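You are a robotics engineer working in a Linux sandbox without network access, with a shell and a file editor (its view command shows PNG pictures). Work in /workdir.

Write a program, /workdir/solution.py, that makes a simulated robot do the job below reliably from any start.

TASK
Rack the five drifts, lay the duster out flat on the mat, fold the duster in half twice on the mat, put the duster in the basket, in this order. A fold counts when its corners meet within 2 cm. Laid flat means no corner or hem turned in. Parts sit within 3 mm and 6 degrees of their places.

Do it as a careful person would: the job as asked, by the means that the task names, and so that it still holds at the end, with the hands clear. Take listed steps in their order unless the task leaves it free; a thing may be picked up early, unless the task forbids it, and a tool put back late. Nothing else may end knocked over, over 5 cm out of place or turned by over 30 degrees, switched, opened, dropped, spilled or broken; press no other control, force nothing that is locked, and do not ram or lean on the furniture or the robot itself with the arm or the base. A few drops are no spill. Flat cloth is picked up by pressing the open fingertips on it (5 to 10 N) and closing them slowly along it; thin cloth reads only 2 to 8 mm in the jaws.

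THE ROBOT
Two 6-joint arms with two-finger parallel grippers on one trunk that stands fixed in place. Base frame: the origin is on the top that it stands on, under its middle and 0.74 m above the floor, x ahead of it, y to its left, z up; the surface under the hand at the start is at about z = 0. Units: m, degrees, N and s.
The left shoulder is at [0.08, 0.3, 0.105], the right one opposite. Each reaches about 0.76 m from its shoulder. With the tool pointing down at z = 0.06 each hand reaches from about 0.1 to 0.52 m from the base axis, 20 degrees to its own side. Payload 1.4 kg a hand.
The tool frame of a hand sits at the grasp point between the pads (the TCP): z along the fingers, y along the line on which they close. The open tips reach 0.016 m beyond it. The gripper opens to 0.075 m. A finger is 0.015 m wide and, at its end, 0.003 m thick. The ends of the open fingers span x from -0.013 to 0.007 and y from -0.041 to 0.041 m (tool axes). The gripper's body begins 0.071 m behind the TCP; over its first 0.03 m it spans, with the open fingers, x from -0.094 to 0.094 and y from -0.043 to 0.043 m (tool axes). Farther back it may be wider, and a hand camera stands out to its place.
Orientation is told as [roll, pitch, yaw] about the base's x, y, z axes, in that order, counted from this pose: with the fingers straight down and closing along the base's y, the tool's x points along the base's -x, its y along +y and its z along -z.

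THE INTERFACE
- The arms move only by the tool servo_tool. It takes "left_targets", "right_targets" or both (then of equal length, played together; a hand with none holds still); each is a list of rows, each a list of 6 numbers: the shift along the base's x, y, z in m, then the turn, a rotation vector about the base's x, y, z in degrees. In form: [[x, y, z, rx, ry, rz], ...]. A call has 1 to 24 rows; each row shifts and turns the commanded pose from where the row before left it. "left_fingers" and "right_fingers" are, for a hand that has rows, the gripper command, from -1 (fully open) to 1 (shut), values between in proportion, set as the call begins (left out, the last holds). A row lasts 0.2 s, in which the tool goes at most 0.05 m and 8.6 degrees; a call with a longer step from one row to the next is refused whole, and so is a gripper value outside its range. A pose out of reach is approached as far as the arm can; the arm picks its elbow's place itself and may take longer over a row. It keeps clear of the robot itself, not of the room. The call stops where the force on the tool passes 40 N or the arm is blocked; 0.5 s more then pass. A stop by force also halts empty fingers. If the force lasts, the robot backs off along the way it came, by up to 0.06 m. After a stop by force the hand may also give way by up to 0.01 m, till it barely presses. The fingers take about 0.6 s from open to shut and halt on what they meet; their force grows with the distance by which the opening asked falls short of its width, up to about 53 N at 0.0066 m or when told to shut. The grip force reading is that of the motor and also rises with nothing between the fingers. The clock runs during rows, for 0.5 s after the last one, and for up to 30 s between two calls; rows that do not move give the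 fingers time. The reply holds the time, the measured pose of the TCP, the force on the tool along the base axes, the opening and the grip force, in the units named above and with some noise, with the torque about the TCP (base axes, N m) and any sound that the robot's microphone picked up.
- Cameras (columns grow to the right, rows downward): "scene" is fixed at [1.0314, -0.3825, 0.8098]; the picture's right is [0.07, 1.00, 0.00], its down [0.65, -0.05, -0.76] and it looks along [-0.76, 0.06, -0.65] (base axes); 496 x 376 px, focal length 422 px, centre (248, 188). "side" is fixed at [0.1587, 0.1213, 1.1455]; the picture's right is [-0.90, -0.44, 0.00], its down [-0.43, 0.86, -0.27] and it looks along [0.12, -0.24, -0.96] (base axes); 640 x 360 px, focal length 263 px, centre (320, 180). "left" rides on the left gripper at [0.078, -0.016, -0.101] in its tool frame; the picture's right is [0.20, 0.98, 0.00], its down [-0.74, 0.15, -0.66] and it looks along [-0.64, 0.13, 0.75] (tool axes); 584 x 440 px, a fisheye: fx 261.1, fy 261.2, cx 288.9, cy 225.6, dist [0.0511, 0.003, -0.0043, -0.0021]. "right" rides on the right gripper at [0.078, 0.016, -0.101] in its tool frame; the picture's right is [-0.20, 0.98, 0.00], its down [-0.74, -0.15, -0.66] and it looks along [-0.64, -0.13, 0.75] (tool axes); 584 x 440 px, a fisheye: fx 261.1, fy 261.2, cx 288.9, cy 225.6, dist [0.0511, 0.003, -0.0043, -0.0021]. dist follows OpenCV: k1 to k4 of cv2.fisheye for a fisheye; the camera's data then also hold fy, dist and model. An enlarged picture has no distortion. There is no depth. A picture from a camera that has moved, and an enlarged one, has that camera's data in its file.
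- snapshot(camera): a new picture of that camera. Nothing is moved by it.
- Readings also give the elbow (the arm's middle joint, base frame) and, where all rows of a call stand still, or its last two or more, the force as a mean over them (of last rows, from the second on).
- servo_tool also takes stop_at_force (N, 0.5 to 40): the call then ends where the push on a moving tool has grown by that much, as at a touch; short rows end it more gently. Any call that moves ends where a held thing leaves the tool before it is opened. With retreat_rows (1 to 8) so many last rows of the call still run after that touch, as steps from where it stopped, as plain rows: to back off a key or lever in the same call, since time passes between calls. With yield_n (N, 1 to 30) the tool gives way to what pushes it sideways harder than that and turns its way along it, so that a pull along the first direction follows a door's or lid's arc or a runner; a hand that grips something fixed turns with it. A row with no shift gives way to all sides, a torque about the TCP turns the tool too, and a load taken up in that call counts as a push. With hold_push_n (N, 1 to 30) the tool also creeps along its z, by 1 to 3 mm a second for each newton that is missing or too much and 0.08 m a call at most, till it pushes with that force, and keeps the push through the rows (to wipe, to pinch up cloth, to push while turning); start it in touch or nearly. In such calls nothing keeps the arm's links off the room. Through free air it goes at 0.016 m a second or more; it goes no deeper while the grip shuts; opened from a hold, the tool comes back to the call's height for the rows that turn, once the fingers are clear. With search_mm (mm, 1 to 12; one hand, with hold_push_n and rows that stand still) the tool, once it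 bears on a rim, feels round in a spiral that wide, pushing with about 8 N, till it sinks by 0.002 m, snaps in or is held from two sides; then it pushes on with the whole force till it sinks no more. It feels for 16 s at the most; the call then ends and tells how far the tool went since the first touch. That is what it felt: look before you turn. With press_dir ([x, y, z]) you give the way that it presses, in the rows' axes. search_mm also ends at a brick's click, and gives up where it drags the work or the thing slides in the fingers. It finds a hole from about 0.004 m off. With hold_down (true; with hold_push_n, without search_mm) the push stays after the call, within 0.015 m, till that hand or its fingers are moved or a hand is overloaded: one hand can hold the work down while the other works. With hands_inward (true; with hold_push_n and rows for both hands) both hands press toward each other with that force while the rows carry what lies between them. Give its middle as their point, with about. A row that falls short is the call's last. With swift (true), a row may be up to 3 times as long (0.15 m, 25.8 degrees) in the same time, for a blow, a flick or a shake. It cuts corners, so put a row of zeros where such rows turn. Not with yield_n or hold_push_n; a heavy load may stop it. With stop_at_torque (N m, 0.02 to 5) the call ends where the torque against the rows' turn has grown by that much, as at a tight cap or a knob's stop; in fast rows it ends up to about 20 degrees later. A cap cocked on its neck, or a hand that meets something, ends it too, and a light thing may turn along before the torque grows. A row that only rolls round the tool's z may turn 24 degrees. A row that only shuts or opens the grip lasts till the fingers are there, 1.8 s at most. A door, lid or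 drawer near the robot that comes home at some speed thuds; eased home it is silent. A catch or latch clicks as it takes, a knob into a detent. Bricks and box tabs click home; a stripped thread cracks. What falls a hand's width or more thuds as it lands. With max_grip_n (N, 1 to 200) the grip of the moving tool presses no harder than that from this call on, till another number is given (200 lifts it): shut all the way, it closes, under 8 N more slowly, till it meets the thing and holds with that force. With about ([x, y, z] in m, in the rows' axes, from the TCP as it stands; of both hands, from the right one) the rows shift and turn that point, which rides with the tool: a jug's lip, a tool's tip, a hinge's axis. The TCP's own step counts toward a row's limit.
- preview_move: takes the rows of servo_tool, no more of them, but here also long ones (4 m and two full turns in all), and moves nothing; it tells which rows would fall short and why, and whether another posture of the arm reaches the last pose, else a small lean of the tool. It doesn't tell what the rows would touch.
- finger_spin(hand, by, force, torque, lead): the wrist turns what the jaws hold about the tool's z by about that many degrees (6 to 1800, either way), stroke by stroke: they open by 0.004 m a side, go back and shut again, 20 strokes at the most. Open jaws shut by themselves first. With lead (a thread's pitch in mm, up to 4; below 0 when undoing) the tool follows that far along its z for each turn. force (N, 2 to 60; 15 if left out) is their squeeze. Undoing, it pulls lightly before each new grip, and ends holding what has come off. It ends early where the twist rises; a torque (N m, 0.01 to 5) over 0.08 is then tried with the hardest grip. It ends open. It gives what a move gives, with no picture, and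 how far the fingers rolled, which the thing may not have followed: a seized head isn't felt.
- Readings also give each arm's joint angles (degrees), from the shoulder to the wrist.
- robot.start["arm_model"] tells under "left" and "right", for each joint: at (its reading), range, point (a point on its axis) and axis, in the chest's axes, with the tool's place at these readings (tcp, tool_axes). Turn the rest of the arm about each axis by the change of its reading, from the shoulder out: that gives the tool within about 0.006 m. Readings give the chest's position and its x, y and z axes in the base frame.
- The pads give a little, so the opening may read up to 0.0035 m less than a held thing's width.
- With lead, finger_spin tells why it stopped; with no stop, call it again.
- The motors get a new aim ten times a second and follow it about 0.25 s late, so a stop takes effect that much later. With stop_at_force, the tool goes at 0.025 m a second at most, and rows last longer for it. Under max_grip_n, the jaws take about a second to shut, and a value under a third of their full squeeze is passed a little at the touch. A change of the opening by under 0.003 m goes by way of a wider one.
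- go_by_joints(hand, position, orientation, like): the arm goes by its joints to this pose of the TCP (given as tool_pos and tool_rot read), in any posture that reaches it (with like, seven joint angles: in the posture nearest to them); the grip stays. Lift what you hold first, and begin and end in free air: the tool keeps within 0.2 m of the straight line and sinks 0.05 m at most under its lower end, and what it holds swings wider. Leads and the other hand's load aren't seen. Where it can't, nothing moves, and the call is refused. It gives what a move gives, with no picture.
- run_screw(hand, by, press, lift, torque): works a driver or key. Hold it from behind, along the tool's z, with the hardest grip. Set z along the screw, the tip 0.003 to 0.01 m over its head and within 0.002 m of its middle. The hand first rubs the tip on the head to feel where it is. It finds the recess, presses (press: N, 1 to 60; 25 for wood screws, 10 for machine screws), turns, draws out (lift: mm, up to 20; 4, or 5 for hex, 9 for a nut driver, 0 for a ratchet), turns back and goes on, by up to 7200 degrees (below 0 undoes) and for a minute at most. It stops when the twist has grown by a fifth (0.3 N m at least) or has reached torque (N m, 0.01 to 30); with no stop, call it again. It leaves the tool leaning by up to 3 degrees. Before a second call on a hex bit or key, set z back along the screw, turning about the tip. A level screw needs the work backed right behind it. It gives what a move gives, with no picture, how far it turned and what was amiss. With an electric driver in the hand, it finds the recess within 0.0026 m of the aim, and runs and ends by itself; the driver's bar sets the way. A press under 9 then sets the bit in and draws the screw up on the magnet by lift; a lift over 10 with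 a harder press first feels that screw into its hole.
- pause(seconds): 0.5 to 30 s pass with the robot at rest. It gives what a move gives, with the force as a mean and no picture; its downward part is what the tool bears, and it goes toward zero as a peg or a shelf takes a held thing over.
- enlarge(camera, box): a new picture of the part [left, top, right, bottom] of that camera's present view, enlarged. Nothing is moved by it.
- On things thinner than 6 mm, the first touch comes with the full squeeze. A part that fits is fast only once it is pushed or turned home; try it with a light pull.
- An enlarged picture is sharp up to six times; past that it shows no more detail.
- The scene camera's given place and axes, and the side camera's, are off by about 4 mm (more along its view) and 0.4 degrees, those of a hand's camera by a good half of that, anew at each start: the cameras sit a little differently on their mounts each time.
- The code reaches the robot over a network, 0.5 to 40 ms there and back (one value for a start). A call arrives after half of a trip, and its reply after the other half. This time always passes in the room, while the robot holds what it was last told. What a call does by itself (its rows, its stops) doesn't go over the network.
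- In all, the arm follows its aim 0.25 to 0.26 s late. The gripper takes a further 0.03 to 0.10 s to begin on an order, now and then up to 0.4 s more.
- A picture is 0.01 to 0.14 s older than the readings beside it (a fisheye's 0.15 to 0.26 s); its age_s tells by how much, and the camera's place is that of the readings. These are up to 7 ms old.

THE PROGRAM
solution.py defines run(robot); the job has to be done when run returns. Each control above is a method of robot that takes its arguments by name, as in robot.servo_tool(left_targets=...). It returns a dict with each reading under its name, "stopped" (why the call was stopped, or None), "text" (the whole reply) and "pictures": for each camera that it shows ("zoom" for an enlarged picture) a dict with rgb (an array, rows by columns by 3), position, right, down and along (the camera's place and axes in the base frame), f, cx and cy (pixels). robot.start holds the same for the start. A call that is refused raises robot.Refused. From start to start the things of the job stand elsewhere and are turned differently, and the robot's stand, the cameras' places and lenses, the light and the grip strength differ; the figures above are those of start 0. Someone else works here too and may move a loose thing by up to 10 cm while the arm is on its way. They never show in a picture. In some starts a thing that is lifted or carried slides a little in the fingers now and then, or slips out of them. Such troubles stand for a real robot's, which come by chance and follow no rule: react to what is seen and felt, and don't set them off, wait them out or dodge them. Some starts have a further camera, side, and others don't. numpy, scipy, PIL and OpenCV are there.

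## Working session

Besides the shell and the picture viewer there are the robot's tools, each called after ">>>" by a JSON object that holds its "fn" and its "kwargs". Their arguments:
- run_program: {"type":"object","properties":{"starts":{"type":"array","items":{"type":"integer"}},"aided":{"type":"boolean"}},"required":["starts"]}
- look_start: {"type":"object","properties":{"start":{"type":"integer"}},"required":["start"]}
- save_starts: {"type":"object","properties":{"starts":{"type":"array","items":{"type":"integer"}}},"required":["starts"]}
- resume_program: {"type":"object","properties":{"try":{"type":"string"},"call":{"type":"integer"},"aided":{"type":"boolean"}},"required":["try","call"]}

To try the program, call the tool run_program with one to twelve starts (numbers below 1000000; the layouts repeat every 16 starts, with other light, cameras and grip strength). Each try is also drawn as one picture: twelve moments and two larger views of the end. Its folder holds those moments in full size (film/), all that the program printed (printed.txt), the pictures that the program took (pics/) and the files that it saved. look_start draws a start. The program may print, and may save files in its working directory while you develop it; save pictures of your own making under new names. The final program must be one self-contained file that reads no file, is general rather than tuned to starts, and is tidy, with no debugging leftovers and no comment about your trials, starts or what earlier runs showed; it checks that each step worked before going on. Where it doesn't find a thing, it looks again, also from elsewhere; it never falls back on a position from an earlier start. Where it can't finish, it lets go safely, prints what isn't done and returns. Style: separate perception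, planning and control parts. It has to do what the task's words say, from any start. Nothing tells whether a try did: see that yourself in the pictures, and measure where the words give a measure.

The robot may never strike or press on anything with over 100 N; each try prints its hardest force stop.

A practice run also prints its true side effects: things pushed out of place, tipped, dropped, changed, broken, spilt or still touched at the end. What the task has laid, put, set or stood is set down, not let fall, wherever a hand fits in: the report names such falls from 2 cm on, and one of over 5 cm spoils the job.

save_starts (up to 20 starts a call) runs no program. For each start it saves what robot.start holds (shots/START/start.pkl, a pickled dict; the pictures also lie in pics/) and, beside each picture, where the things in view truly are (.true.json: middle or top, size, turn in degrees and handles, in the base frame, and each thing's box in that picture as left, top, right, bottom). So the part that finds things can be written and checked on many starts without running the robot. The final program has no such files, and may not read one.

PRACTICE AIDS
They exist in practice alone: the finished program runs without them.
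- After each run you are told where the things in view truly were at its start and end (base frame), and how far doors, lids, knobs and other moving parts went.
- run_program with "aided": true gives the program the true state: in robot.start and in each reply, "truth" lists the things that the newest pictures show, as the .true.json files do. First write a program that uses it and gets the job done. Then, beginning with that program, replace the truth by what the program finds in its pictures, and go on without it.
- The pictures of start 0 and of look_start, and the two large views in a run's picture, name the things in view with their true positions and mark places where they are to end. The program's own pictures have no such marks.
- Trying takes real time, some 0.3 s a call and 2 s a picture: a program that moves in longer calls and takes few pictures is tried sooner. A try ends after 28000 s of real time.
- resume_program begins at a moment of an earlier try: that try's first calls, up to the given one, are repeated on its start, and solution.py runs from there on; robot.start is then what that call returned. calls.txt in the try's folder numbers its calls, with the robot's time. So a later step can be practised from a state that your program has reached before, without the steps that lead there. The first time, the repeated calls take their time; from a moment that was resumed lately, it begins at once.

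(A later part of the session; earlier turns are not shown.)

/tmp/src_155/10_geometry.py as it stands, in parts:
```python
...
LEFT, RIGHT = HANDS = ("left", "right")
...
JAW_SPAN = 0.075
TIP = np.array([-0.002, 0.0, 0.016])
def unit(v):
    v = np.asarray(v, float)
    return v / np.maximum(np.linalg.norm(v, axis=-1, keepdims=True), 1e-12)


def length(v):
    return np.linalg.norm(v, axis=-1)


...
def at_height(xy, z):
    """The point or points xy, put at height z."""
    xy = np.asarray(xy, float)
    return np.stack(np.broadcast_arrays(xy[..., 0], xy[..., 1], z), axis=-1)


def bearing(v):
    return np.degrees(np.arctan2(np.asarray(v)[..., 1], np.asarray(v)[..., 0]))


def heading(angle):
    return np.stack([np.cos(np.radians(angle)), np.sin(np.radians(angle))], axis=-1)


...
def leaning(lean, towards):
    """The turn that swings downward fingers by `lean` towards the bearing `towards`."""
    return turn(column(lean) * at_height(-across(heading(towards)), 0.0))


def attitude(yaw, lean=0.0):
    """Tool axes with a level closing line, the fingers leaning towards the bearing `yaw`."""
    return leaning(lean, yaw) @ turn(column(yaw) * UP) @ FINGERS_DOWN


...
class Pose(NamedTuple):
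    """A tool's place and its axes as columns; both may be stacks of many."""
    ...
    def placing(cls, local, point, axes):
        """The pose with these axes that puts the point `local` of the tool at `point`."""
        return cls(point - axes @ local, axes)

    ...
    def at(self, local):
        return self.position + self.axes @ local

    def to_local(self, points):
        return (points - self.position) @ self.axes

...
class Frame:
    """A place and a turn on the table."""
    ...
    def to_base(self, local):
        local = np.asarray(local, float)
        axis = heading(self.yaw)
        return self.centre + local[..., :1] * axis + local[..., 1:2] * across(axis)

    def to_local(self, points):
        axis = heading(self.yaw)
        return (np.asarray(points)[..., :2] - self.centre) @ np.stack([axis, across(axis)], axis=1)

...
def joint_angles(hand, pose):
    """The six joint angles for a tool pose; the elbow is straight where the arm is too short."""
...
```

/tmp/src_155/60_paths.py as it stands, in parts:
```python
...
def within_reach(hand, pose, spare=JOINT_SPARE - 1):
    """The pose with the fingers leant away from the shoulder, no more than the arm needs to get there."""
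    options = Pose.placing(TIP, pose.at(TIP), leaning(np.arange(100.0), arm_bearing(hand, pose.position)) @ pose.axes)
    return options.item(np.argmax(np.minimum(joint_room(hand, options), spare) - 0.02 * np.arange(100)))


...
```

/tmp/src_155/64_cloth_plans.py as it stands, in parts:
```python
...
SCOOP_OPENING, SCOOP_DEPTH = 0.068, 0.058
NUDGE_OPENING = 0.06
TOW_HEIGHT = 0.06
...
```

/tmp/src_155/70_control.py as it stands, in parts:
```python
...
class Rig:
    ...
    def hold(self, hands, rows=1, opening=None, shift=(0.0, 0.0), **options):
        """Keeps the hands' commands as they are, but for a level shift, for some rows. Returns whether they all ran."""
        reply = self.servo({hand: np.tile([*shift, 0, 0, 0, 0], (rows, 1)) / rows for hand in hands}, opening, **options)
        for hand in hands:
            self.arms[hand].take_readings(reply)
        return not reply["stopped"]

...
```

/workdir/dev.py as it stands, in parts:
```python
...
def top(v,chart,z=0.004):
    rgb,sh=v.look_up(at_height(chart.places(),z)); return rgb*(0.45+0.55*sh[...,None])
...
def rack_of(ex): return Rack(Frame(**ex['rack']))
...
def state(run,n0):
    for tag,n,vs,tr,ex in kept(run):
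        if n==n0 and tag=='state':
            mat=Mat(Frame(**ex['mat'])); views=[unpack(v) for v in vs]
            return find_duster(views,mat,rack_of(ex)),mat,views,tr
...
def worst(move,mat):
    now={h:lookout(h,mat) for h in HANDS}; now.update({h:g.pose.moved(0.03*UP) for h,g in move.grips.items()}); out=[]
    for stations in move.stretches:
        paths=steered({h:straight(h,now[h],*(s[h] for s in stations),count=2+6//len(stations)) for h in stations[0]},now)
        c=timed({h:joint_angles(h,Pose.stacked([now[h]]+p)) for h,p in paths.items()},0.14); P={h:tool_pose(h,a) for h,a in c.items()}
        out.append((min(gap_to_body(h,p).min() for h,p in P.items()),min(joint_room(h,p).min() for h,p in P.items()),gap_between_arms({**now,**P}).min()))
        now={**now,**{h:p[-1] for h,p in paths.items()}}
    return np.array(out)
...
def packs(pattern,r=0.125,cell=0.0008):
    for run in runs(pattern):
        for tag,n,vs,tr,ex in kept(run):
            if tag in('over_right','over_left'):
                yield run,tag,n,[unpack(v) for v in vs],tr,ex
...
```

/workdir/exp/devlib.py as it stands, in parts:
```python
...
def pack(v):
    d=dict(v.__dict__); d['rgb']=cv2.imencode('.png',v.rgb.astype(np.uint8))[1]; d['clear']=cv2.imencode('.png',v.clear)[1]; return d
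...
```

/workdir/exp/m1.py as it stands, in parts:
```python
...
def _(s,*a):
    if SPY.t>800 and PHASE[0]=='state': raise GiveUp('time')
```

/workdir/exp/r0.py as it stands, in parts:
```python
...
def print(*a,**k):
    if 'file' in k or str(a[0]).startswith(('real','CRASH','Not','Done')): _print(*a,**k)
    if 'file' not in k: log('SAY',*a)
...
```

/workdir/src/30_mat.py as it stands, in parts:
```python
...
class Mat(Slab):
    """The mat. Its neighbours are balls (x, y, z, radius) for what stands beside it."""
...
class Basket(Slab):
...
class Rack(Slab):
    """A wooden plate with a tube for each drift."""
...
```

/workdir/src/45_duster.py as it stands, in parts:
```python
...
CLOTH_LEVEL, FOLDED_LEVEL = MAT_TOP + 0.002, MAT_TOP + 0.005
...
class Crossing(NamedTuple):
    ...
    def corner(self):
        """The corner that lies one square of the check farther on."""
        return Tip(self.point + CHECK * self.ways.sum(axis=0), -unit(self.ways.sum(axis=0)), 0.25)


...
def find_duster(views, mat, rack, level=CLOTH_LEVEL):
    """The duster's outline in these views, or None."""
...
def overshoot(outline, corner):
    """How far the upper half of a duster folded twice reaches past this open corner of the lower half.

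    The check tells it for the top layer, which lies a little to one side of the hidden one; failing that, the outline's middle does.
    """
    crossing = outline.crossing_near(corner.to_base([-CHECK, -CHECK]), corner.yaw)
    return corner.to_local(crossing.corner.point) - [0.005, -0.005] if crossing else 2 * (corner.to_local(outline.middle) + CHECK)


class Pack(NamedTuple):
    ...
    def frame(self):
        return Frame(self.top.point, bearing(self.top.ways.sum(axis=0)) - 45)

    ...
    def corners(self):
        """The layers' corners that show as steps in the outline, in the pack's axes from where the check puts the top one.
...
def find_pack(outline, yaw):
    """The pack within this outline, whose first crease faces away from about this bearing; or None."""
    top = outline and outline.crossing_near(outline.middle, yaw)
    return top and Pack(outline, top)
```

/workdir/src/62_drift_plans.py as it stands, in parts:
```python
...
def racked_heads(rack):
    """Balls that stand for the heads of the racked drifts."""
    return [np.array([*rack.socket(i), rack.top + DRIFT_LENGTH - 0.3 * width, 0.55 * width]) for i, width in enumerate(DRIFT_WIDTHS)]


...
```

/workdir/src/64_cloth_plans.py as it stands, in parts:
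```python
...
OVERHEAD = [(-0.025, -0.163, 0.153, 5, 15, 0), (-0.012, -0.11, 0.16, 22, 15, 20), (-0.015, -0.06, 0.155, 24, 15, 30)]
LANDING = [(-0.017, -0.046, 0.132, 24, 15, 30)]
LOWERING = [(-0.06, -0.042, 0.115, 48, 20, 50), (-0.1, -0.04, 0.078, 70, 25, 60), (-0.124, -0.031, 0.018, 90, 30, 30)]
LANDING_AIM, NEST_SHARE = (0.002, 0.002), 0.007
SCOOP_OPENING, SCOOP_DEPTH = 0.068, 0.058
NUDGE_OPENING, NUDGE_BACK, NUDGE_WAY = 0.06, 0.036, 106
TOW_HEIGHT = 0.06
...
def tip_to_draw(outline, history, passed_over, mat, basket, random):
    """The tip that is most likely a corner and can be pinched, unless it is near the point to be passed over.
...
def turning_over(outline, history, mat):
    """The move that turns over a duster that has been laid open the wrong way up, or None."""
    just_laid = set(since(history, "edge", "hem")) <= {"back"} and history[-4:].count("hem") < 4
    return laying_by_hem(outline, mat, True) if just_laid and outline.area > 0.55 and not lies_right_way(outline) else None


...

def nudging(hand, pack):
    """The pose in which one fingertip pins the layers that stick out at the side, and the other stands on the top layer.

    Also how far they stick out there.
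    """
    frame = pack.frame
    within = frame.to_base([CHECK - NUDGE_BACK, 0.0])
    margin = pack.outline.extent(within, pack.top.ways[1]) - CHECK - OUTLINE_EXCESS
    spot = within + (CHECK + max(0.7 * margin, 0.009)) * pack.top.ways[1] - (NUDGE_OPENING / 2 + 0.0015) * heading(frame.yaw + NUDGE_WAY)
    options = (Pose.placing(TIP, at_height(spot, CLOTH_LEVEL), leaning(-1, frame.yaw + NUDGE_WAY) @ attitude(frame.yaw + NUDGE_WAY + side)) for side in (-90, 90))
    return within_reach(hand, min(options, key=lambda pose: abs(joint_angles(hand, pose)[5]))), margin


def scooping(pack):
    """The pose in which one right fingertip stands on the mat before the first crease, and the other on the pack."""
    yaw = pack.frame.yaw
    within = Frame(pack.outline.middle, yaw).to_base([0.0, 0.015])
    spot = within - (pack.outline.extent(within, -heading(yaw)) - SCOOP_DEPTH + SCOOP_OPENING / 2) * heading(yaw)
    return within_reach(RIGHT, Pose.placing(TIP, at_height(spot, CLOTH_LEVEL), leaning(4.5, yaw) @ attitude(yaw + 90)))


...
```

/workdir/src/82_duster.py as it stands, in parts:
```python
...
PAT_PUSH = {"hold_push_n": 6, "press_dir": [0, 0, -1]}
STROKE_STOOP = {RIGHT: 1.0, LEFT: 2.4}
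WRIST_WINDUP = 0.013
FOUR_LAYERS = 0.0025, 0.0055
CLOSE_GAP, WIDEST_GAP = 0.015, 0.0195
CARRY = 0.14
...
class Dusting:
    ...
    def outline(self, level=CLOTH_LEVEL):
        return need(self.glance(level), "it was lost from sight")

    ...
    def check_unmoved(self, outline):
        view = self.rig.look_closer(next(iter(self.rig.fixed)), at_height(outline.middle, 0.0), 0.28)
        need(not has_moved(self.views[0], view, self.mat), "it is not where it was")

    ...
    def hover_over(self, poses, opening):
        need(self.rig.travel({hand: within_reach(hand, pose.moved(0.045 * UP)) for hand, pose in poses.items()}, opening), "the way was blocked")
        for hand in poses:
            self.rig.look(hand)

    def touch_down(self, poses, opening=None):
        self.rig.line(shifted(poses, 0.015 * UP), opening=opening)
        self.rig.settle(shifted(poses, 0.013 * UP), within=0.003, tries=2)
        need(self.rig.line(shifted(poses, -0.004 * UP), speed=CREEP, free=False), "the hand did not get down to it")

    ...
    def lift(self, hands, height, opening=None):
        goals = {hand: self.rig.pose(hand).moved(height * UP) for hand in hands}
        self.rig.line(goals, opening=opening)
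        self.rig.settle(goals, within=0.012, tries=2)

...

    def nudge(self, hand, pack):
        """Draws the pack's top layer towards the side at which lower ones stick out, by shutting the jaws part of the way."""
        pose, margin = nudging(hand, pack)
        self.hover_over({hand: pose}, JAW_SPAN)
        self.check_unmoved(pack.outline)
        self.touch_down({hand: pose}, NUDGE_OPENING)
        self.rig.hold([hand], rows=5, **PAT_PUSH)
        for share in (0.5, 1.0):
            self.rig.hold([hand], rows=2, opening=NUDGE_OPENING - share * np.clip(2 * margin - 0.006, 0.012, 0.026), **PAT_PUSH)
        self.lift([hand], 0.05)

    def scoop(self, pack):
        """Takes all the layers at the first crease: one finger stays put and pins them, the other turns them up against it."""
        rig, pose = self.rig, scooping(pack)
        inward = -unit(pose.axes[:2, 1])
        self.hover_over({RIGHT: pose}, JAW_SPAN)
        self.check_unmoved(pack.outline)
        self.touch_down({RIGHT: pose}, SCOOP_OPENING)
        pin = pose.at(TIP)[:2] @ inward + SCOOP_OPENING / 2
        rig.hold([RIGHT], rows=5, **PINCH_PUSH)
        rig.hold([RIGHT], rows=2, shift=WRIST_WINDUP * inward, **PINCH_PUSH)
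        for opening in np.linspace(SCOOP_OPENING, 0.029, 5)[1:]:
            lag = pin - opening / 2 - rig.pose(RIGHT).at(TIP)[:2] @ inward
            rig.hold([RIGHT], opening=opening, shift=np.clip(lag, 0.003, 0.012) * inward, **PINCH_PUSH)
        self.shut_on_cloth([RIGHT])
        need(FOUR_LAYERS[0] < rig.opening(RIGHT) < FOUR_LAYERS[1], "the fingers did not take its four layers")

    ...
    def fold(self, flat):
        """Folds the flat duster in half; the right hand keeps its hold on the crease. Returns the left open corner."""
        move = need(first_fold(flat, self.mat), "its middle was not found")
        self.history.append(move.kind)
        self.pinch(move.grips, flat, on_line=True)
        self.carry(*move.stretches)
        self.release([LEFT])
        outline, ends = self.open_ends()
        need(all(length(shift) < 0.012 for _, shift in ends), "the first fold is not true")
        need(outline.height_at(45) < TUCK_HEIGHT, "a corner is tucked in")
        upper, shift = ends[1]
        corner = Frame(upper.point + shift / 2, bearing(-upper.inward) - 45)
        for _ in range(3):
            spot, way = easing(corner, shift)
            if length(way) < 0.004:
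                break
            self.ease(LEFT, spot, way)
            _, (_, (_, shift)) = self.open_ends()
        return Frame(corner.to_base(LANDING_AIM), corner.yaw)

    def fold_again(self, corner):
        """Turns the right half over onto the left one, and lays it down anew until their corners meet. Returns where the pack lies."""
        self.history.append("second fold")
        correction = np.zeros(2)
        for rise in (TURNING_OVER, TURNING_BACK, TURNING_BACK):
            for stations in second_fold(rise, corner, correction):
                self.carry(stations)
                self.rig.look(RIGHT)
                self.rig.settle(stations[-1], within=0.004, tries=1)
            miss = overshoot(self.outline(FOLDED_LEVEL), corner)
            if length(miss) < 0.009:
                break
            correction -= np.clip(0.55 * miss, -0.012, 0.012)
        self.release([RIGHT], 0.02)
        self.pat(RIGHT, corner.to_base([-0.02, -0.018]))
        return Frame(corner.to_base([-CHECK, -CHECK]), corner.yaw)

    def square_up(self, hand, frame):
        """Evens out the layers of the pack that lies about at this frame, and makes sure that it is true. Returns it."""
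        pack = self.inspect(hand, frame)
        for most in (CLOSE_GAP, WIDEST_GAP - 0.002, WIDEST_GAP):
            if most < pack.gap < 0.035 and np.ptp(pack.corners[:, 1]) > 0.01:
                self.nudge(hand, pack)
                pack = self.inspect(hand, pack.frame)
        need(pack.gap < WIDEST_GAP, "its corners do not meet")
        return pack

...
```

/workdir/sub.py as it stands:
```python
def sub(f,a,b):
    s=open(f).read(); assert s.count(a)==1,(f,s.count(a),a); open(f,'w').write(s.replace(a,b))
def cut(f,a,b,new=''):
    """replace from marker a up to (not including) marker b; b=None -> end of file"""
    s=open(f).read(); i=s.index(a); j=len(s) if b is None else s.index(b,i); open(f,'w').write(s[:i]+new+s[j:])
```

View /workdir/my/m.png

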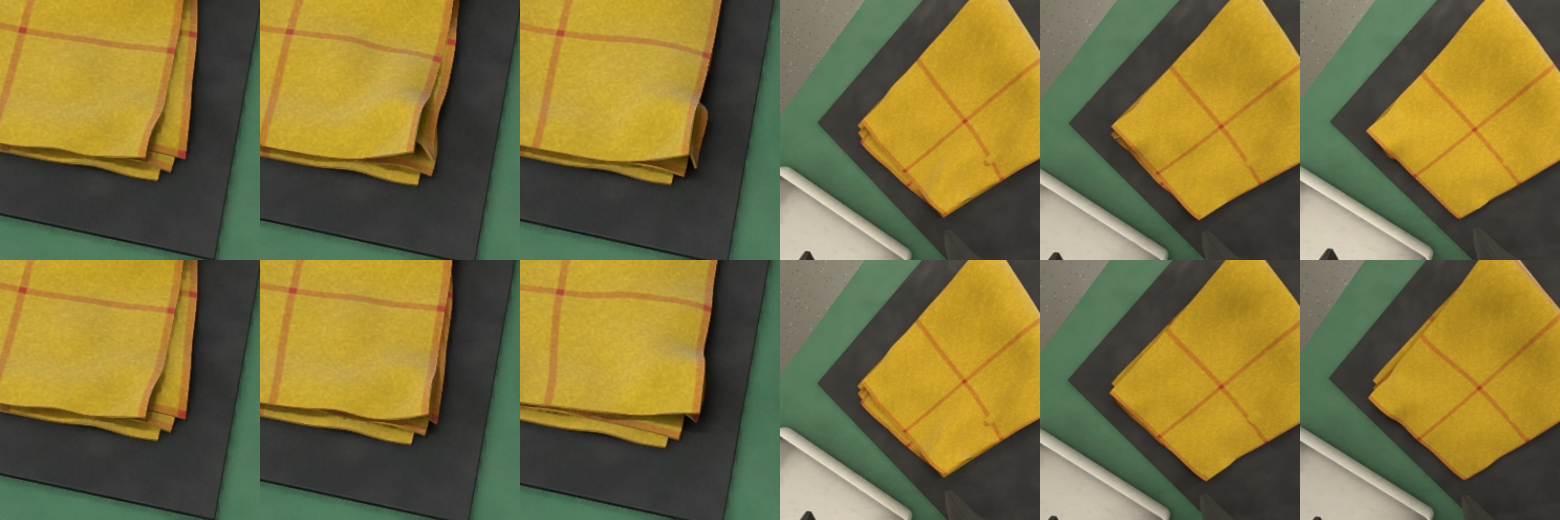

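```bash
cd /workdir; python3 - <<'E'
from sub import *
f='src/64_cloth_plans.py'
cut(f,'def nudging','def scooping','''def nudging(hand, pack):
    """How to even out the hem at which lower layers stick out most: a pose, and how far to draw the top layer.

    In this pose one fingertip pins what sticks out, and the other stands on the top layer.
    """
    margins = pack.outline.margins(pack.top)
    hem = margins.argmax()
    way, other = pack.top.ways[[hem, 1 - hem]]
    towards = bearing(way - 0.29 * other)
    pin = pack.top.corner.point - 0.036 * other + max(0.7 * margins[hem], 0.009) * way
    spot = at_height(pin - (NUDGE_OPENING / 2 + 0.0015) * heading(towards), CLOTH_LEVEL)
    options = (Pose.placing(TIP, spot, leaning(-1, towards) @ attitude(towards + side)) for side in (-90, 90))
    pose = within_reach(hand, min(options, key=lambda pose: abs(joint_angles(hand, pose)[5])))
    return pose, np.clip(margins[hem] - 0.002, 0.008, 0.018) * heading(towards)


''')
sub(f,"NUDGE_OPENING, NUDGE_BACK, NUDGE_WAY = 0.06, 0.036, 106","NUDGE_OPENING = 0.06")
sub(f,"LANDING_AIM, NEST_SHARE = (0.002, 0.002), 0.007","NEST_SHARE = 0.004")
sub(f,"(-0.017, -0.046, 0.132,","(-0.014, -0.046, 0.132,")
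sub(f,"[(-0.06, -0.042, 0.115, 48, 20, 50), (-0.1, -0.04, 0.078, 70, 25, 60), (-0.124,","[(-0.057, -0.042, 0.115, 48, 20, 50), (-0.097, -0.04, 0.078, 70, 25, 60), (-0.121,")
sub('src/45_duster.py',"- [0.005, -0.005]","- [0.011, -0.01]")
f='src/82_duster.py'
sub(f,"        return Frame(corner.to_base(LANDING_AIM), corner.yaw)","        return corner")
sub(f,"if length(miss) < 0.009:","if length(miss) < 0.012:")
cut(f,'    def nudge','    def scoop','''    def nudge(self, hand, pack):
        """Draws the pack's top layer over lower ones that stick out: one finger stays put and pins them, the other closes in."""
        rig, (pose, shift) = self.rig, nudging(hand, pack)
        self.hover_over({hand: pose}, JAW_SPAN)
        self.check_unmoved(pack.outline)
        self.touch_down({hand: pose}, NUDGE_OPENING)
        rig.hold([hand], rows=5, **PAT_PUSH)
        rig.hold([hand], rows=2, shift=NUDGE_WINDUP[hand] * unit(shift), **PAT_PUSH)
        for share in (0.5, 1.0):
            rig.hold([hand], rows=2, opening=NUDGE_OPENING - share * length(shift), shift=0.22 * shift, **PAT_PUSH)
        self.lift([hand], 0.05)

''')
sub(f,"WRIST_WINDUP = 0.013","SCOOP_WINDUP, NUDGE_WINDUP = 0.013, {RIGHT: 0.01, LEFT: 0.015}")
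sub(f,"WRIST_WINDUP * inward","SCOOP_WINDUP * inward")
sub(f,"if most < pack.gap < 0.035 and np.ptp(pack.corners[:, 1]) > 0.01:","if most < pack.gap < 0.045 and pack.outline.margins(pack.top).max() > 0.007:")
sub(f,"CLOSE_GAP, WIDEST_GAP = 0.015, 0.0195","CLOSE_GAP, WIDEST_GAP = 0.014, 0.019")
E
sed -i 's/SPY.t>800/SPY.t>900/' exp/m1.py; ./mk r0 g0 k0 w0 m1; python3 - <<'E'
from dev import *
k=0
for run,tag,n,views,tr,ex in packs('155'):
    k+=1
    if k not in (1,2,9,15): continue
    mat=Mat(Frame(**ex['mat'])); p=find_pack(find_duster(views[:1],mat,rack_of(ex),FOLDED_LEVEL),ex['yaw']); h=tag[5:]; pose,s=nudging(h,p); print(run,n,p.gap,p.frame.to_local(pose.at(TIP)[:2]),bearing(s)-p.frame.yaw,length(s),joint_angles(h,pose).round())
o,mat,views,tr=state('155_start175',281); mat.neighbours=racked_heads(Rack(Frame(mat.frame.centre+[-0.005,-0.335],0.0)))
m=turning_over(o,['start','diagonal','edge'],mat); print(m.kind,worst(m,mat)); print(tip_to_draw(o,['start','second fold','tip'],np.full(2,np.inf),mat,Basket(Frame(np.array([0.3,0.2]),0.0)),np.random.default_rng(0)))
E
```

```text
155_start167 462 0.02566990308521673 [0.0487 0.0553] 107.4220100048779 0.008 [29. 28. 94. 59. 91. 10.]
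155_start167 489 0.014151275463291382 [0.0503 0.0562] 106.17215901578255 0.01051604420650604 [ 48.  30.  90.  60.  89. -42.]
155_start169 560 0.023165565607419874 [0.0534 0.0579] 103.56391697187152 0.008 [26. 33. 85. 62. 91. 13.]
155_start170 530 0.01753160332803283 [0.0513 0.0568] 105.31932309709472 0.008 [ 43.  33.  86.  62.  89. -39.]
hem [[0.0691 7.823  0.0379]
 [0.0722 9.7879 0.0501]]
Tip(point=array([ 0.2951, -0.1044]), inward=array([ 0.6464, -0.763 ]), cover=np.float64(0.28028817970684594), rim_index=np.int64(492))
```

>>> {"fn": "run_program", "kwargs": {"starts": [179,180,181,182,183,184,185,186,187,188,190,191], "aided": true}}

```text
start 179: the program ran to its end; ended at 931 s after 674 calls; force stops 0; side effects: none; picture: runs/158_start179/film.png
truly, at the start (base frame, m): red bearing drift middle [0.142, -0.749, 0.025], turned 68.0 degrees; purple bearing drift middle [0.263, -0.545, 0.025], turned 133.0 degrees; blue bearing drift middle [0.328, -0.695, 0.025], turned 106.0 degrees; green bearing drift middle [0.339, -0.584, 0.025], turned 28.0 degrees; orange bearing drift middle [0.39, -0.81, 0.025], turned 121.0 degrees; duster middle [0.247, -0.269, 0.029], its own corners [[0.202, -0.308, 0.004], [0.167, -0.231, 0.004], [0.257, -0.293, 0.075], [0.284, -0.364, 0.004]], 19% lying open; mat top [0.22, -0.3, 0.003], turned 90.0 degrees; cloth basket top [0.209, 0.075, 0.004], turned 82.0 degrees; basket middle [0.209, 0.075, 0.02], turned 82.0 degrees
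truly, at the end (base frame, m): red bearing drift middle [0.227, -0.683, 0.033], turned 83.0 degrees; purple bearing drift middle [0.227, -0.635, 0.033], turned 119.0 degrees; blue bearing drift middle [0.227, -0.587, 0.033], turned 106.0 degrees; green bearing drift middle [0.175, -0.663, 0.033], turned -5.0 degrees; orange bearing drift middle [0.175, -0.607, 0.033], turned 108.0 degrees; duster middle [0.265, -0.271, 0.013], its own corners [[0.201, -0.219, 0.004], [0.256, -0.29, 0.004], [0.319, -0.432, 0.015], [0.366, -0.369, 0.019]], 34% lying open; mat top [0.22, -0.3, 0.003], turned 90.0 degrees; cloth basket top [0.209, 0.075, 0.004], turned 82.0 degrees; basket middle [0.209, 0.075, 0.02], turned 82.0 degrees
Not done: folding the duster and putting it in the basket (time).
real 1351 cpu 72

start 180: the program ran to its end; ended at 1042 s after 728 calls; force stops 0; side effects: none; picture: runs/158_start180/film.png
truly, at the start (base frame, m): red bearing drift middle [0.337, -0.773, 0.025], turned 100.0 degrees; purple bearing drift middle [0.346, -0.63, 0.025], turned 178.0 degrees; blue bearing drift middle [0.218, -0.753, 0.025], turned -60.0 degrees; green bearing drift middle [0.292, -0.538, 0.025], turned 98.0 degrees; orange bearing drift middle [0.405, -0.636, 0.025], turned 157.0 degrees; duster middle [0.253, -0.253, 0.022], its own corners [[0.199, -0.311, 0.004], [0.143, -0.248, 0.004], [0.315, -0.22, 0.004], [0.318, -0.32, 0.008]], 25% lying open; mat top [0.22, -0.3, 0.003], turned 90.0 degrees; cloth basket top [0.266, 0.083, 0.004], turned 102.0 degrees; clipboard middle [-0.105, -0.72, 0.009], turned 176.0 degrees; basket middle [0.266, 0.083, 0.02], turned 102.0 degrees
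truly, at the end (base frame, m): red bearing drift middle [0.227, -0.683, 0.033], turned 98.0 degrees; purple bearing drift middle [0.227, -0.635, 0.033], turned 153.0 degrees; blue bearing drift middle [0.227, -0.587, 0.033], turned -49.0 degrees; green bearing drift middle [0.175, -0.663, 0.033], turned 53.0 degrees; orange bearing drift middle [0.175, -0.607, 0.033], turned 137.0 degrees; duster middle [0.264, 0.105, 0.01], its own corners [[0.343, 0.041, 0.005], [0.349, 0.053, 0.009], [0.363, 0.053, 0.007], [0.348, 0.044, 0.016]], 26% lying open; mat top [0.22, -0.3, 0.003], turned 90.0 degrees; cloth basket top [0.266, 0.083, 0.004], turned 102.0 degrees; basket middle [0.266, 0.083, 0.02], turned 102.0 degrees; clipboard middle [-0.105, -0.72, 0.009], turned 176.0 degrees
Done: the drifts are racked and the folded duster lies in the basket.
real 1521 cpu 73

start 181: the program ran to its end; ended at 934 s after 647 calls; force stops 1, the hardest at 40 N; side effects: none; picture: runs/158_start181/film.png
truly, at the start (base frame, m): red bearing drift middle [0.303, -0.796, 0.025], turned 114.0 degrees; purple bearing drift middle [0.31, -0.596, 0.025], turned 24.0 degrees; blue bearing drift middle [0.359, -0.728, 0.025], turned 174.0 degrees; green bearing drift middle [0.236, -0.771, 0.025], turned -70.0 degrees; orange bearing drift middle [0.414, -0.582, 0.025], turned -89.0 degrees; duster middle [0.223, -0.235, 0.024], its own corners [[0.18, -0.305, 0.004], [0.126, -0.223, 0.006], [0.292, -0.244, 0.032], [0.317, -0.277, 0.02]], 20% lying open; mat top [0.22, -0.3, 0.003], turned 90.0 degrees; cloth basket top [0.271, 0.073, 0.004], turned 88.0 degrees; basket middle [0.271, 0.073, 0.02], turned 88.0 degrees
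truly, at the end (base frame, m): red bearing drift middle [0.227, -0.683, 0.033], turned 109.0 degrees; purple bearing drift middle [0.227, -0.635, 0.033], turned 8.0 degrees; blue bearing drift middle [0.227, -0.587, 0.033], turned 174.0 degrees; green bearing drift middle [0.175, -0.663, 0.033], turned -74.0 degrees; orange bearing drift middle [0.175, -0.607, 0.033], turned -119.0 degrees; duster middle [0.266, -0.298, 0.005], its own corners [[0.411, -0.466, 0.006], [0.106, -0.441, 0.01], [0.115, -0.131, 0.008], [0.429, -0.156, 0.004]], 96% lying open; mat top [0.22, -0.3, 0.003], turned 90.0 degrees; cloth basket top [0.268, 0.082, 0.004], turned 86.0 degrees; basket middle [0.268, 0.082, 0.02], turned 86.0 degrees; clipboard middle [-0.105, -0.72, 0.009], turned 176.0 degrees
Not done: folding the duster and putting it in the basket (time).
real 1350 cpu 67

start 182: the program ran to its end; ended at 781 s after 592 calls; force stops 0; side effects: none; picture: runs/158_start182/film.png
truly, at the start (base frame, m): red bearing drift middle [0.347, -0.655, 0.025], turned -113.0 degrees; purple bearing drift middle [0.392, -0.455, 0.025], turned -76.0 degrees; blue bearing drift middle [0.327, -0.498, 0.025], turned 173.0 degrees; green bearing drift middle [0.408, -0.546, 0.025], turned 87.0 degrees; orange bearing drift middle [0.295, -0.696, 0.025], turned -63.0 degrees; duster middle [0.183, -0.155, 0.027], its own corners [[0.144, -0.205, 0.004], [0.087, -0.149, 0.005], [0.217, -0.168, 0.067], [0.267, -0.205, 0.004]], 19% lying open; mat top [0.22, -0.2, 0.003], turned 90.0 degrees; cloth basket top [0.261, 0.221, 0.004], turned 83.0 degrees; basket middle [0.261, 0.221, 0.02], turned 83.0 degrees; clipboard middle [-0.105, -0.62, 0.009], turned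 176.0 degrees
truly, at the end (base frame, m): red bearing drift middle [0.227, -0.583, 0.033], turned -122.0 degrees; purple bearing drift middle [0.227, -0.535, 0.033], turned -111.0 degrees; blue bearing drift middle [0.227, -0.487, 0.033], turned 171.0 degrees; green bearing drift middle [0.175, -0.563, 0.033], turned 45.0 degrees; orange bearing drift middle [0.175, -0.507, 0.033], turned -61.0 degrees; duster middle [0.289, 0.251, 0.011], its own corners [[0.346, 0.165, 0.005], [0.357, 0.181, 0.005], [0.352, 0.163, 0.009], [0.336, 0.158, 0.012]], 26% lying open; mat top [0.22, -0.2, 0.003], turned 90.0 degrees; cloth basket top [0.262, 0.221, 0.004], turned 83.0 degrees; basket middle [0.262, 0.221, 0.02], turned 83.0 degrees; clipboard middle [-0.105, -0.62, 0.009], turned 176.0 degrees
Done: the drifts are racked and the folded duster lies in the basket.
real 1099 cpu 56

start 183: the program ran to its end; ended at 662 s after 479 calls; force stops 0; side effects: none; picture: runs/158_start183/film.png
truly, at the start (base frame, m): red bearing drift middle [0.347, -0.56, 0.025], turned 130.0 degrees; purple bearing drift middle [0.372, -0.752, 0.025], turned -35.0 degrees; blue bearing drift middle [0.418, -0.669, 0.025], turned 62.0 degrees; green bearing drift middle [0.333, -0.615, 0.025], turned 160.0 degrees; orange bearing drift middle [0.417, -0.615, 0.025], turned -80.0 degrees; duster middle [0.264, -0.302, 0.027], its own corners [[0.213, -0.345, 0.004], [0.167, -0.27, 0.004], [0.298, -0.322, 0.059], [0.32, -0.386, 0.004]], 19% lying open; mat top [0.22, -0.3, 0.003], turned 90.0 degrees; cloth basket top [0.292, 0.094, 0.004], turned 69.0 degrees; basket middle [0.292, 0.094, 0.02], turned 69.0 degrees; clipboard middle [-0.105, -0.72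, 0.009], turned 176.0 degrees
truly, at the end (base frame, m): red bearing drift middle [0.227, -0.683, 0.033], turned 25.0 degrees; purple bearing drift middle [0.227, -0.635, 0.033], turned -39.0 degrees; blue bearing drift middle [0.227, -0.587, 0.033], turned 52.0 degrees; green bearing drift middle [0.175, -0.663, 0.033], turned 136.0 degrees; orange bearing drift middle [0.175, -0.607, 0.033], turned -100.0 degrees; duster middle [0.295, 0.105, 0.01], its own corners [[0.366, 0.071, 0.007], [0.368, 0.047, 0.007], [0.365, 0.046, 0.005], [0.353, 0.015, 0.006]], 28% lying open; mat top [0.22, -0.3, 0.003], turned 90.0 degrees; cloth basket top [0.292, 0.094, 0.004], turned 69.0 degrees; basket middle [0.292, 0.094, 0.02], turned 69.0 degrees; clipboard middle [-0.105, -0.72, 0.009], turned 176.0 degrees
Done: the drifts are racked and the folded duster lies in the basket.
real 894 cpu 50

start 184: the program ran to its end; ended at 918 s after 639 calls; force stops 0; side effects: none; picture: runs/158_start184/film.png
truly, at the start (base frame, m): red bearing drift middle [0.335, -0.569, 0.025], turned -78.0 degrees; purple bearing drift middle [0.354, -0.695, 0.025], turned -18.0 degrees; blue bearing drift middle [0.277, -0.449, 0.028], turned -157.0 degrees; green bearing drift middle [0.41, -0.701, 0.025], turned 49.0 degrees; orange bearing drift middle [0.33, -0.614, 0.025], turned -172.0 degrees; duster middle [0.234, -0.252, 0.028], its own corners [[0.201, -0.309, 0.004], [0.139, -0.246, 0.004], [0.286, -0.221, 0.004], [0.314, -0.307, 0.004]], 20% lying open; mat top [0.22, -0.3, 0.003], turned 90.0 degrees; cloth basket top [0.259, 0.119, 0.004], turned 99.0 degrees; basket middle [0.259, 0.119, 0.02], turned 99.0 degrees; clipboard middle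 [-0.105, -0.72, 0.009], turned 176.0 degrees
truly, at the end (base frame, m): red bearing drift middle [0.227, -0.683, 0.033], turned 176.0 degrees; purple bearing drift middle [0.227, -0.635, 0.033], turned -31.0 degrees; blue bearing drift middle [0.227, -0.587, 0.033], turned -106.0 degrees; green bearing drift middle [0.175, -0.663, 0.033], turned 26.0 degrees; orange bearing drift middle [0.175, -0.607, 0.033], turned 167.0 degrees; duster middle [0.362, -0.275, 0.012], its own corners [[0.424, -0.489, 0.014], [0.324, -0.262, 0.019], [0.405, -0.067, 0.004], [0.226, -0.275, 0.004]], 41% lying open; mat top [0.22, -0.3, 0.003], turned 90.0 degrees; cloth basket top [0.27, 0.121, 0.004], turned 100.0 degrees; basket middle [0.27, 0.121, 0.02], turned 100.0 degrees
Not done: folding the duster and putting it in the basket (time).
real 1357 cpu 63

start 185: the program ran to its end; ended at 904 s after 621 calls; force stops 0; side effects: none; picture: runs/158_start185/film.png
truly, at the start (base frame, m): red bearing drift middle [0.321, -0.608, 0.025], turned 85.0 degrees; purple bearing drift middle [0.447, -0.515, 0.025], turned -67.0 degrees; blue bearing drift middle [0.366, -0.578, 0.025], turned 33.0 degrees; green bearing drift middle [0.379, -0.647, 0.025], turned 105.0 degrees; orange bearing drift middle [0.342, -0.735, 0.025], turned 169.0 degrees; duster middle [0.233, -0.328, 0.027], its own corners [[0.194, -0.378, 0.004], [0.131, -0.325, 0.004], [0.254, -0.334, 0.063], [0.293, -0.399, 0.008]], 20% lying open; mat top [0.22, -0.3, 0.003], turned 90.0 degrees; cloth basket top [0.21, 0.082, 0.004], turned 98.0 degrees; clipboard middle [-0.105, -0.72, 0.009], turned 176.0 degrees; basket middle [0.21, 0.082, 0.02], turned 98.0 degrees
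truly, at the end (base frame, m): red bearing drift middle [0.227, -0.683, 0.033], turned 140.0 degrees; purple bearing drift middle [0.227, -0.635, 0.033], turned -102.0 degrees; blue bearing drift middle [0.227, -0.587, 0.033], turned 13.0 degrees; green bearing drift middle [0.175, -0.663, 0.033], turned 56.0 degrees; orange bearing drift middle [0.175, -0.607, 0.033], turned 159.0 degrees; duster middle [0.293, -0.314, 0.013], its own corners [[0.2, -0.129, 0.021], [0.398, -0.301, 0.004], [0.238, -0.481, 0.025], [0.262, -0.404, 0.017]], 37% lying open; mat top [0.22, -0.3, 0.003], turned 90.0 degrees; cloth basket top [0.21, 0.082, 0.004], turned 98.0 degrees; basket middle [0.21, 0.082, 0.02], turned 98.0 degrees
Not done: folding the duster and putting it in the basket (time).
real 1278 cpu 69

start 186: the program ran to its end; ended at 913 s after 621 calls; force stops 0; side effects: none; picture: runs/158_start186/film.png
truly, at the start (base frame, m): red bearing drift middle [0.448, -0.59, 0.025], turned -13.0 degrees; purple bearing drift middle [0.331, -0.599, 0.025], turned 35.0 degrees; blue bearing drift middle [0.282, -0.725, 0.025], turned -172.0 degrees; green bearing drift middle [0.322, -0.54, 0.025], turned 99.0 degrees; orange bearing drift middle [0.421, -0.654, 0.025], turned 47.0 degrees; duster middle [0.21, -0.313, 0.023], its own corners [[0.149, -0.327, 0.005], [0.118, -0.255, 0.009], [0.226, -0.354, 0.048], [0.298, -0.379, 0.004]], 23% lying open; mat top [0.22, -0.3, 0.003], turned 90.0 degrees; cloth basket top [0.304, 0.116, 0.004], turned 77.0 degrees; basket middle [0.304, 0.116, 0.02], turned 77.0 degrees; clipboard middle [-0.105, -0.72, 0.009], turned 176.0 degrees
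truly, at the end (base frame, m): red bearing drift middle [0.227, -0.683, 0.033], turned -37.0 degrees; purple bearing drift middle [0.227, -0.635, 0.033], turned 19.0 degrees; blue bearing drift middle [0.227, -0.587, 0.033], turned -172.0 degrees; green bearing drift middle [0.175, -0.663, 0.033], turned 69.0 degrees; orange bearing drift middle [0.175, -0.607, 0.033], turned 17.0 degrees; duster middle [0.36, -0.285, 0.011], its own corners [[0.235, -0.261, 0.006], [0.435, -0.102, 0.013], [0.221, -0.272, 0.007], [0.419, -0.482, 0.016]], 45% lying open; mat top [0.22, -0.3, 0.003], turned 90.0 degrees; cloth basket top [0.304, 0.116, 0.004], turned 77.0 degrees; basket middle [0.304, 0.116, 0.02], turned 77.0 degrees
Not done: folding the duster and putting it in the basket (time).
real 1334 cpu 67

start 187: the program ran to its end; ended at 903 s after 672 calls; force stops 0; side effects: none; picture: runs/158_start187/film.png
truly, at the start (base frame, m): red bearing drift middle [0.42, -0.56, 0.025], turned -47.0 degrees; purple bearing drift middle [0.298, -0.74, 0.025], turned -6.0 degrees; blue bearing drift middle [0.316, -0.566, 0.025], turned -155.0 degrees; green bearing drift middle [0.371, -0.598, 0.025], turned 57.0 degrees; orange bearing drift middle [0.255, -0.798, 0.025], turned 53.0 degrees; duster middle [0.265, -0.317, 0.025], its own corners [[0.241, -0.38, 0.004], [0.163, -0.333, 0.006], [0.313, -0.314, 0.06], [0.337, -0.383, 0.004]], 21% lying open; mat top [0.22, -0.3, 0.003], turned 90.0 degrees; cloth basket top [0.289, 0.095, 0.004], turned 95.0 degrees; clipboard middle [-0.105, -0.72, 0.009], turned 176.0 degrees; basket middle [0.289, 0.095, 0.02], turned 95.0 degrees
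truly, at the end (base frame, m): red bearing drift middle [0.227, -0.683, 0.033], turned -77.0 degrees; purple bearing drift middle [0.227, -0.635, 0.033], turned -11.0 degrees; blue bearing drift middle [0.227, -0.587, 0.033], turned 142.0 degrees; green bearing drift middle [0.175, -0.663, 0.033], turned 11.0 degrees; orange bearing drift middle [0.175, -0.607, 0.033], turned 54.0 degrees; duster middle [0.391, -0.264, -0.01], its own corners [[0.471, -0.408, -0.094], [0.472, -0.102, -0.078], [0.237, -0.118, 0.011], [0.267, -0.432, 0.004]], 72% lying open; mat top [0.22, -0.3, 0.003], turned 90.0 degrees; cloth basket top [0.289, 0.095, 0.004], turned 95.0 degrees; basket middle [0.289, 0.095, 0.02], turned 95.0 degrees
Not done: folding the duster and putting it in the basket (time).
real 1318 cpu 65

start 188: the program ran to its end; ended at 942 s after 648 calls; force stops 0; side effects: none; picture: runs/158_start188/film.png
truly, at the start (base frame, m): red bearing drift middle [0.376, -0.644, 0.025], turned -73.0 degrees; purple bearing drift middle [0.321, -0.573, 0.025], turned -1.0 degrees; blue bearing drift middle [0.424, -0.529, 0.025], turned 56.0 degrees; green bearing drift middle [0.321, -0.679, 0.025], turned -110.0 degrees; orange bearing drift middle [0.365, -0.491, 0.025], turned -39.0 degrees; duster middle [0.256, -0.183, 0.028], its own corners [[0.224, -0.23, 0.004], [0.162, -0.176, 0.007], [0.288, -0.205, 0.061], [0.322, -0.246, 0.004]], 18% lying open; mat top [0.22, -0.2, 0.003], turned 90.0 degrees; cloth basket top [0.308, 0.207, 0.004], turned 91.0 degrees; basket middle [0.308, 0.207, 0.02], turned 91.0 degrees; clipboard middle [-0.105, -0.62, 0.009], turned 176.0 degrees
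truly, at the end (base frame, m): red bearing drift middle [0.227, -0.583, 0.033], turned -81.0 degrees; purple bearing drift middle [0.227, -0.535, 0.033], turned -5.0 degrees; blue bearing drift middle [0.227, -0.487, 0.033], turned 58.0 degrees; green bearing drift middle [0.175, -0.563, 0.033], turned -121.0 degrees; orange bearing drift middle [0.175, -0.507, 0.033], turned -69.0 degrees; duster middle [0.306, -0.178, 0.011], its own corners [[0.378, -0.107, 0.004], [0.35, -0.094, 0.006], [0.348, -0.066, 0.009], [0.379, -0.112, 0.006]], 28% lying open; mat top [0.22, -0.2, 0.003], turned 90.0 degrees; cloth basket top [0.308, 0.207, 0.004], turned 91.0 degrees; basket middle [0.308, 0.207, 0.02], turned 91.0 degrees
Not done: folding the duster and putting it in the basket (time).
real 1445 cpu 68

start 190: the program ran to its end; ended at 904 s after 643 calls; force stops 0; side effects: none; picture: runs/158_start190/film.png
truly, at the start (base frame, m): red bearing drift middle [0.308, -0.616, 0.025], turned 38.0 degrees; purple bearing drift middle [0.416, -0.674, 0.025], turned -29.0 degrees; blue bearing drift middle [0.393, -0.52, 0.025], turned -152.0 degrees; green bearing drift middle [0.255, -0.71, 0.025], turned 17.0 degrees; orange bearing drift middle [0.345, -0.49, 0.025], turned 84.0 degrees; duster middle [0.292, -0.185, 0.027], its own corners [[0.247, -0.233, 0.004], [0.2, -0.158, 0.004], [0.343, -0.204, 0.055], [0.34, -0.279, 0.004]], 19% lying open; mat top [0.22, -0.2, 0.003], turned 90.0 degrees; cloth basket top [0.302, 0.218, 0.004], turned 92.0 degrees; basket middle [0.302, 0.218, 0.02], turned 92.0 degrees; clipboard middle [-0.105, -0.62, 0.009], turned 176.0 degrees
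truly, at the end (base frame, m): red bearing drift middle [0.227, -0.583, 0.033], turned 27.0 degrees; purple bearing drift middle [0.227, -0.535, 0.033], turned -35.0 degrees; blue bearing drift middle [0.227, -0.487, 0.033], turned -144.0 degrees; green bearing drift middle [0.175, -0.563, 0.033], turned 12.0 degrees; orange bearing drift middle [0.175, -0.507, 0.033], turned 54.0 degrees; duster middle [0.283, -0.28, 0.004], its own corners [[0.439, -0.435, 0.008], [0.124, -0.436, 0.001], [0.122, -0.126, 0.008], [0.434, -0.119, 0.001]], 100% lying open; mat top [0.22, -0.2, 0.003], turned 90.0 degrees; cloth basket top [0.31, 0.218, 0.004], turned 93.0 degrees; clipboard middle [-0.105, -0.62, 0.009], turned 176.0 degrees; basket middle [0.31, 0.218, 0.02], turned 93.0 degrees
Not done: folding the duster and putting it in the basket (time).
real 1325 cpu 64

start 191: the program ran to its end; ended at 675 s after 485 calls; force stops 0; side effects: none; picture: runs/158_start191/film.png
truly, at the start (base frame, m): red bearing drift middle [0.397, -0.666, 0.025], turned 101.0 degrees; purple bearing drift middle [0.378, -0.489, 0.025], turned 42.0 degrees; blue bearing drift middle [0.294, -0.614, 0.025], turned -58.0 degrees; green bearing drift middle [0.365, -0.537, 0.025], turned -135.0 degrees; orange bearing drift middle [0.309, -0.472, 0.025], turned -15.0 degrees; duster middle [0.257, -0.18, 0.025], its own corners [[0.209, -0.22, 0.004], [0.164, -0.146, 0.008], [0.278, -0.186, 0.063], [0.264, -0.273, 0.004]], 20% lying open; mat top [0.22, -0.2, 0.003], turned 90.0 degrees; cloth basket top [0.25, 0.217, 0.004], turned 89.0 degrees; basket middle [0.25, 0.217, 0.02], turned 89.0 degrees; clipboard middle [-0.105, -0.62, 0.009], turned 176.0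 degrees
truly, at the end (base frame, m): red bearing drift middle [0.227, -0.583, 0.033], turned 89.0 degrees; purple bearing drift middle [0.227, -0.535, 0.033], turned 6.0 degrees; blue bearing drift middle [0.227, -0.487, 0.033], turned -56.0 degrees; green bearing drift middle [0.175, -0.563, 0.033], turned -164.0 degrees; orange bearing drift middle [0.175, -0.507, 0.033], turned -39.0 degrees; duster middle [0.263, 0.228, 0.008], its own corners [[0.333, 0.147, 0.007], [0.334, 0.149, 0.006], [0.33, 0.148, 0.005], [0.321, 0.142, 0.014]], 26% lying open; mat top [0.22, -0.2, 0.003], turned 90.0 degrees; cloth basket top [0.25, 0.217, 0.004], turned 89.0 degrees; basket middle [0.25, 0.217, 0.02], turned 89.0 degrees; clipboard middle [-0.105, -0.62, 0.009], turned 176.0 degrees
Done: the drifts are racked and the folded duster lies in the basket.
real 931 cpu 54
```

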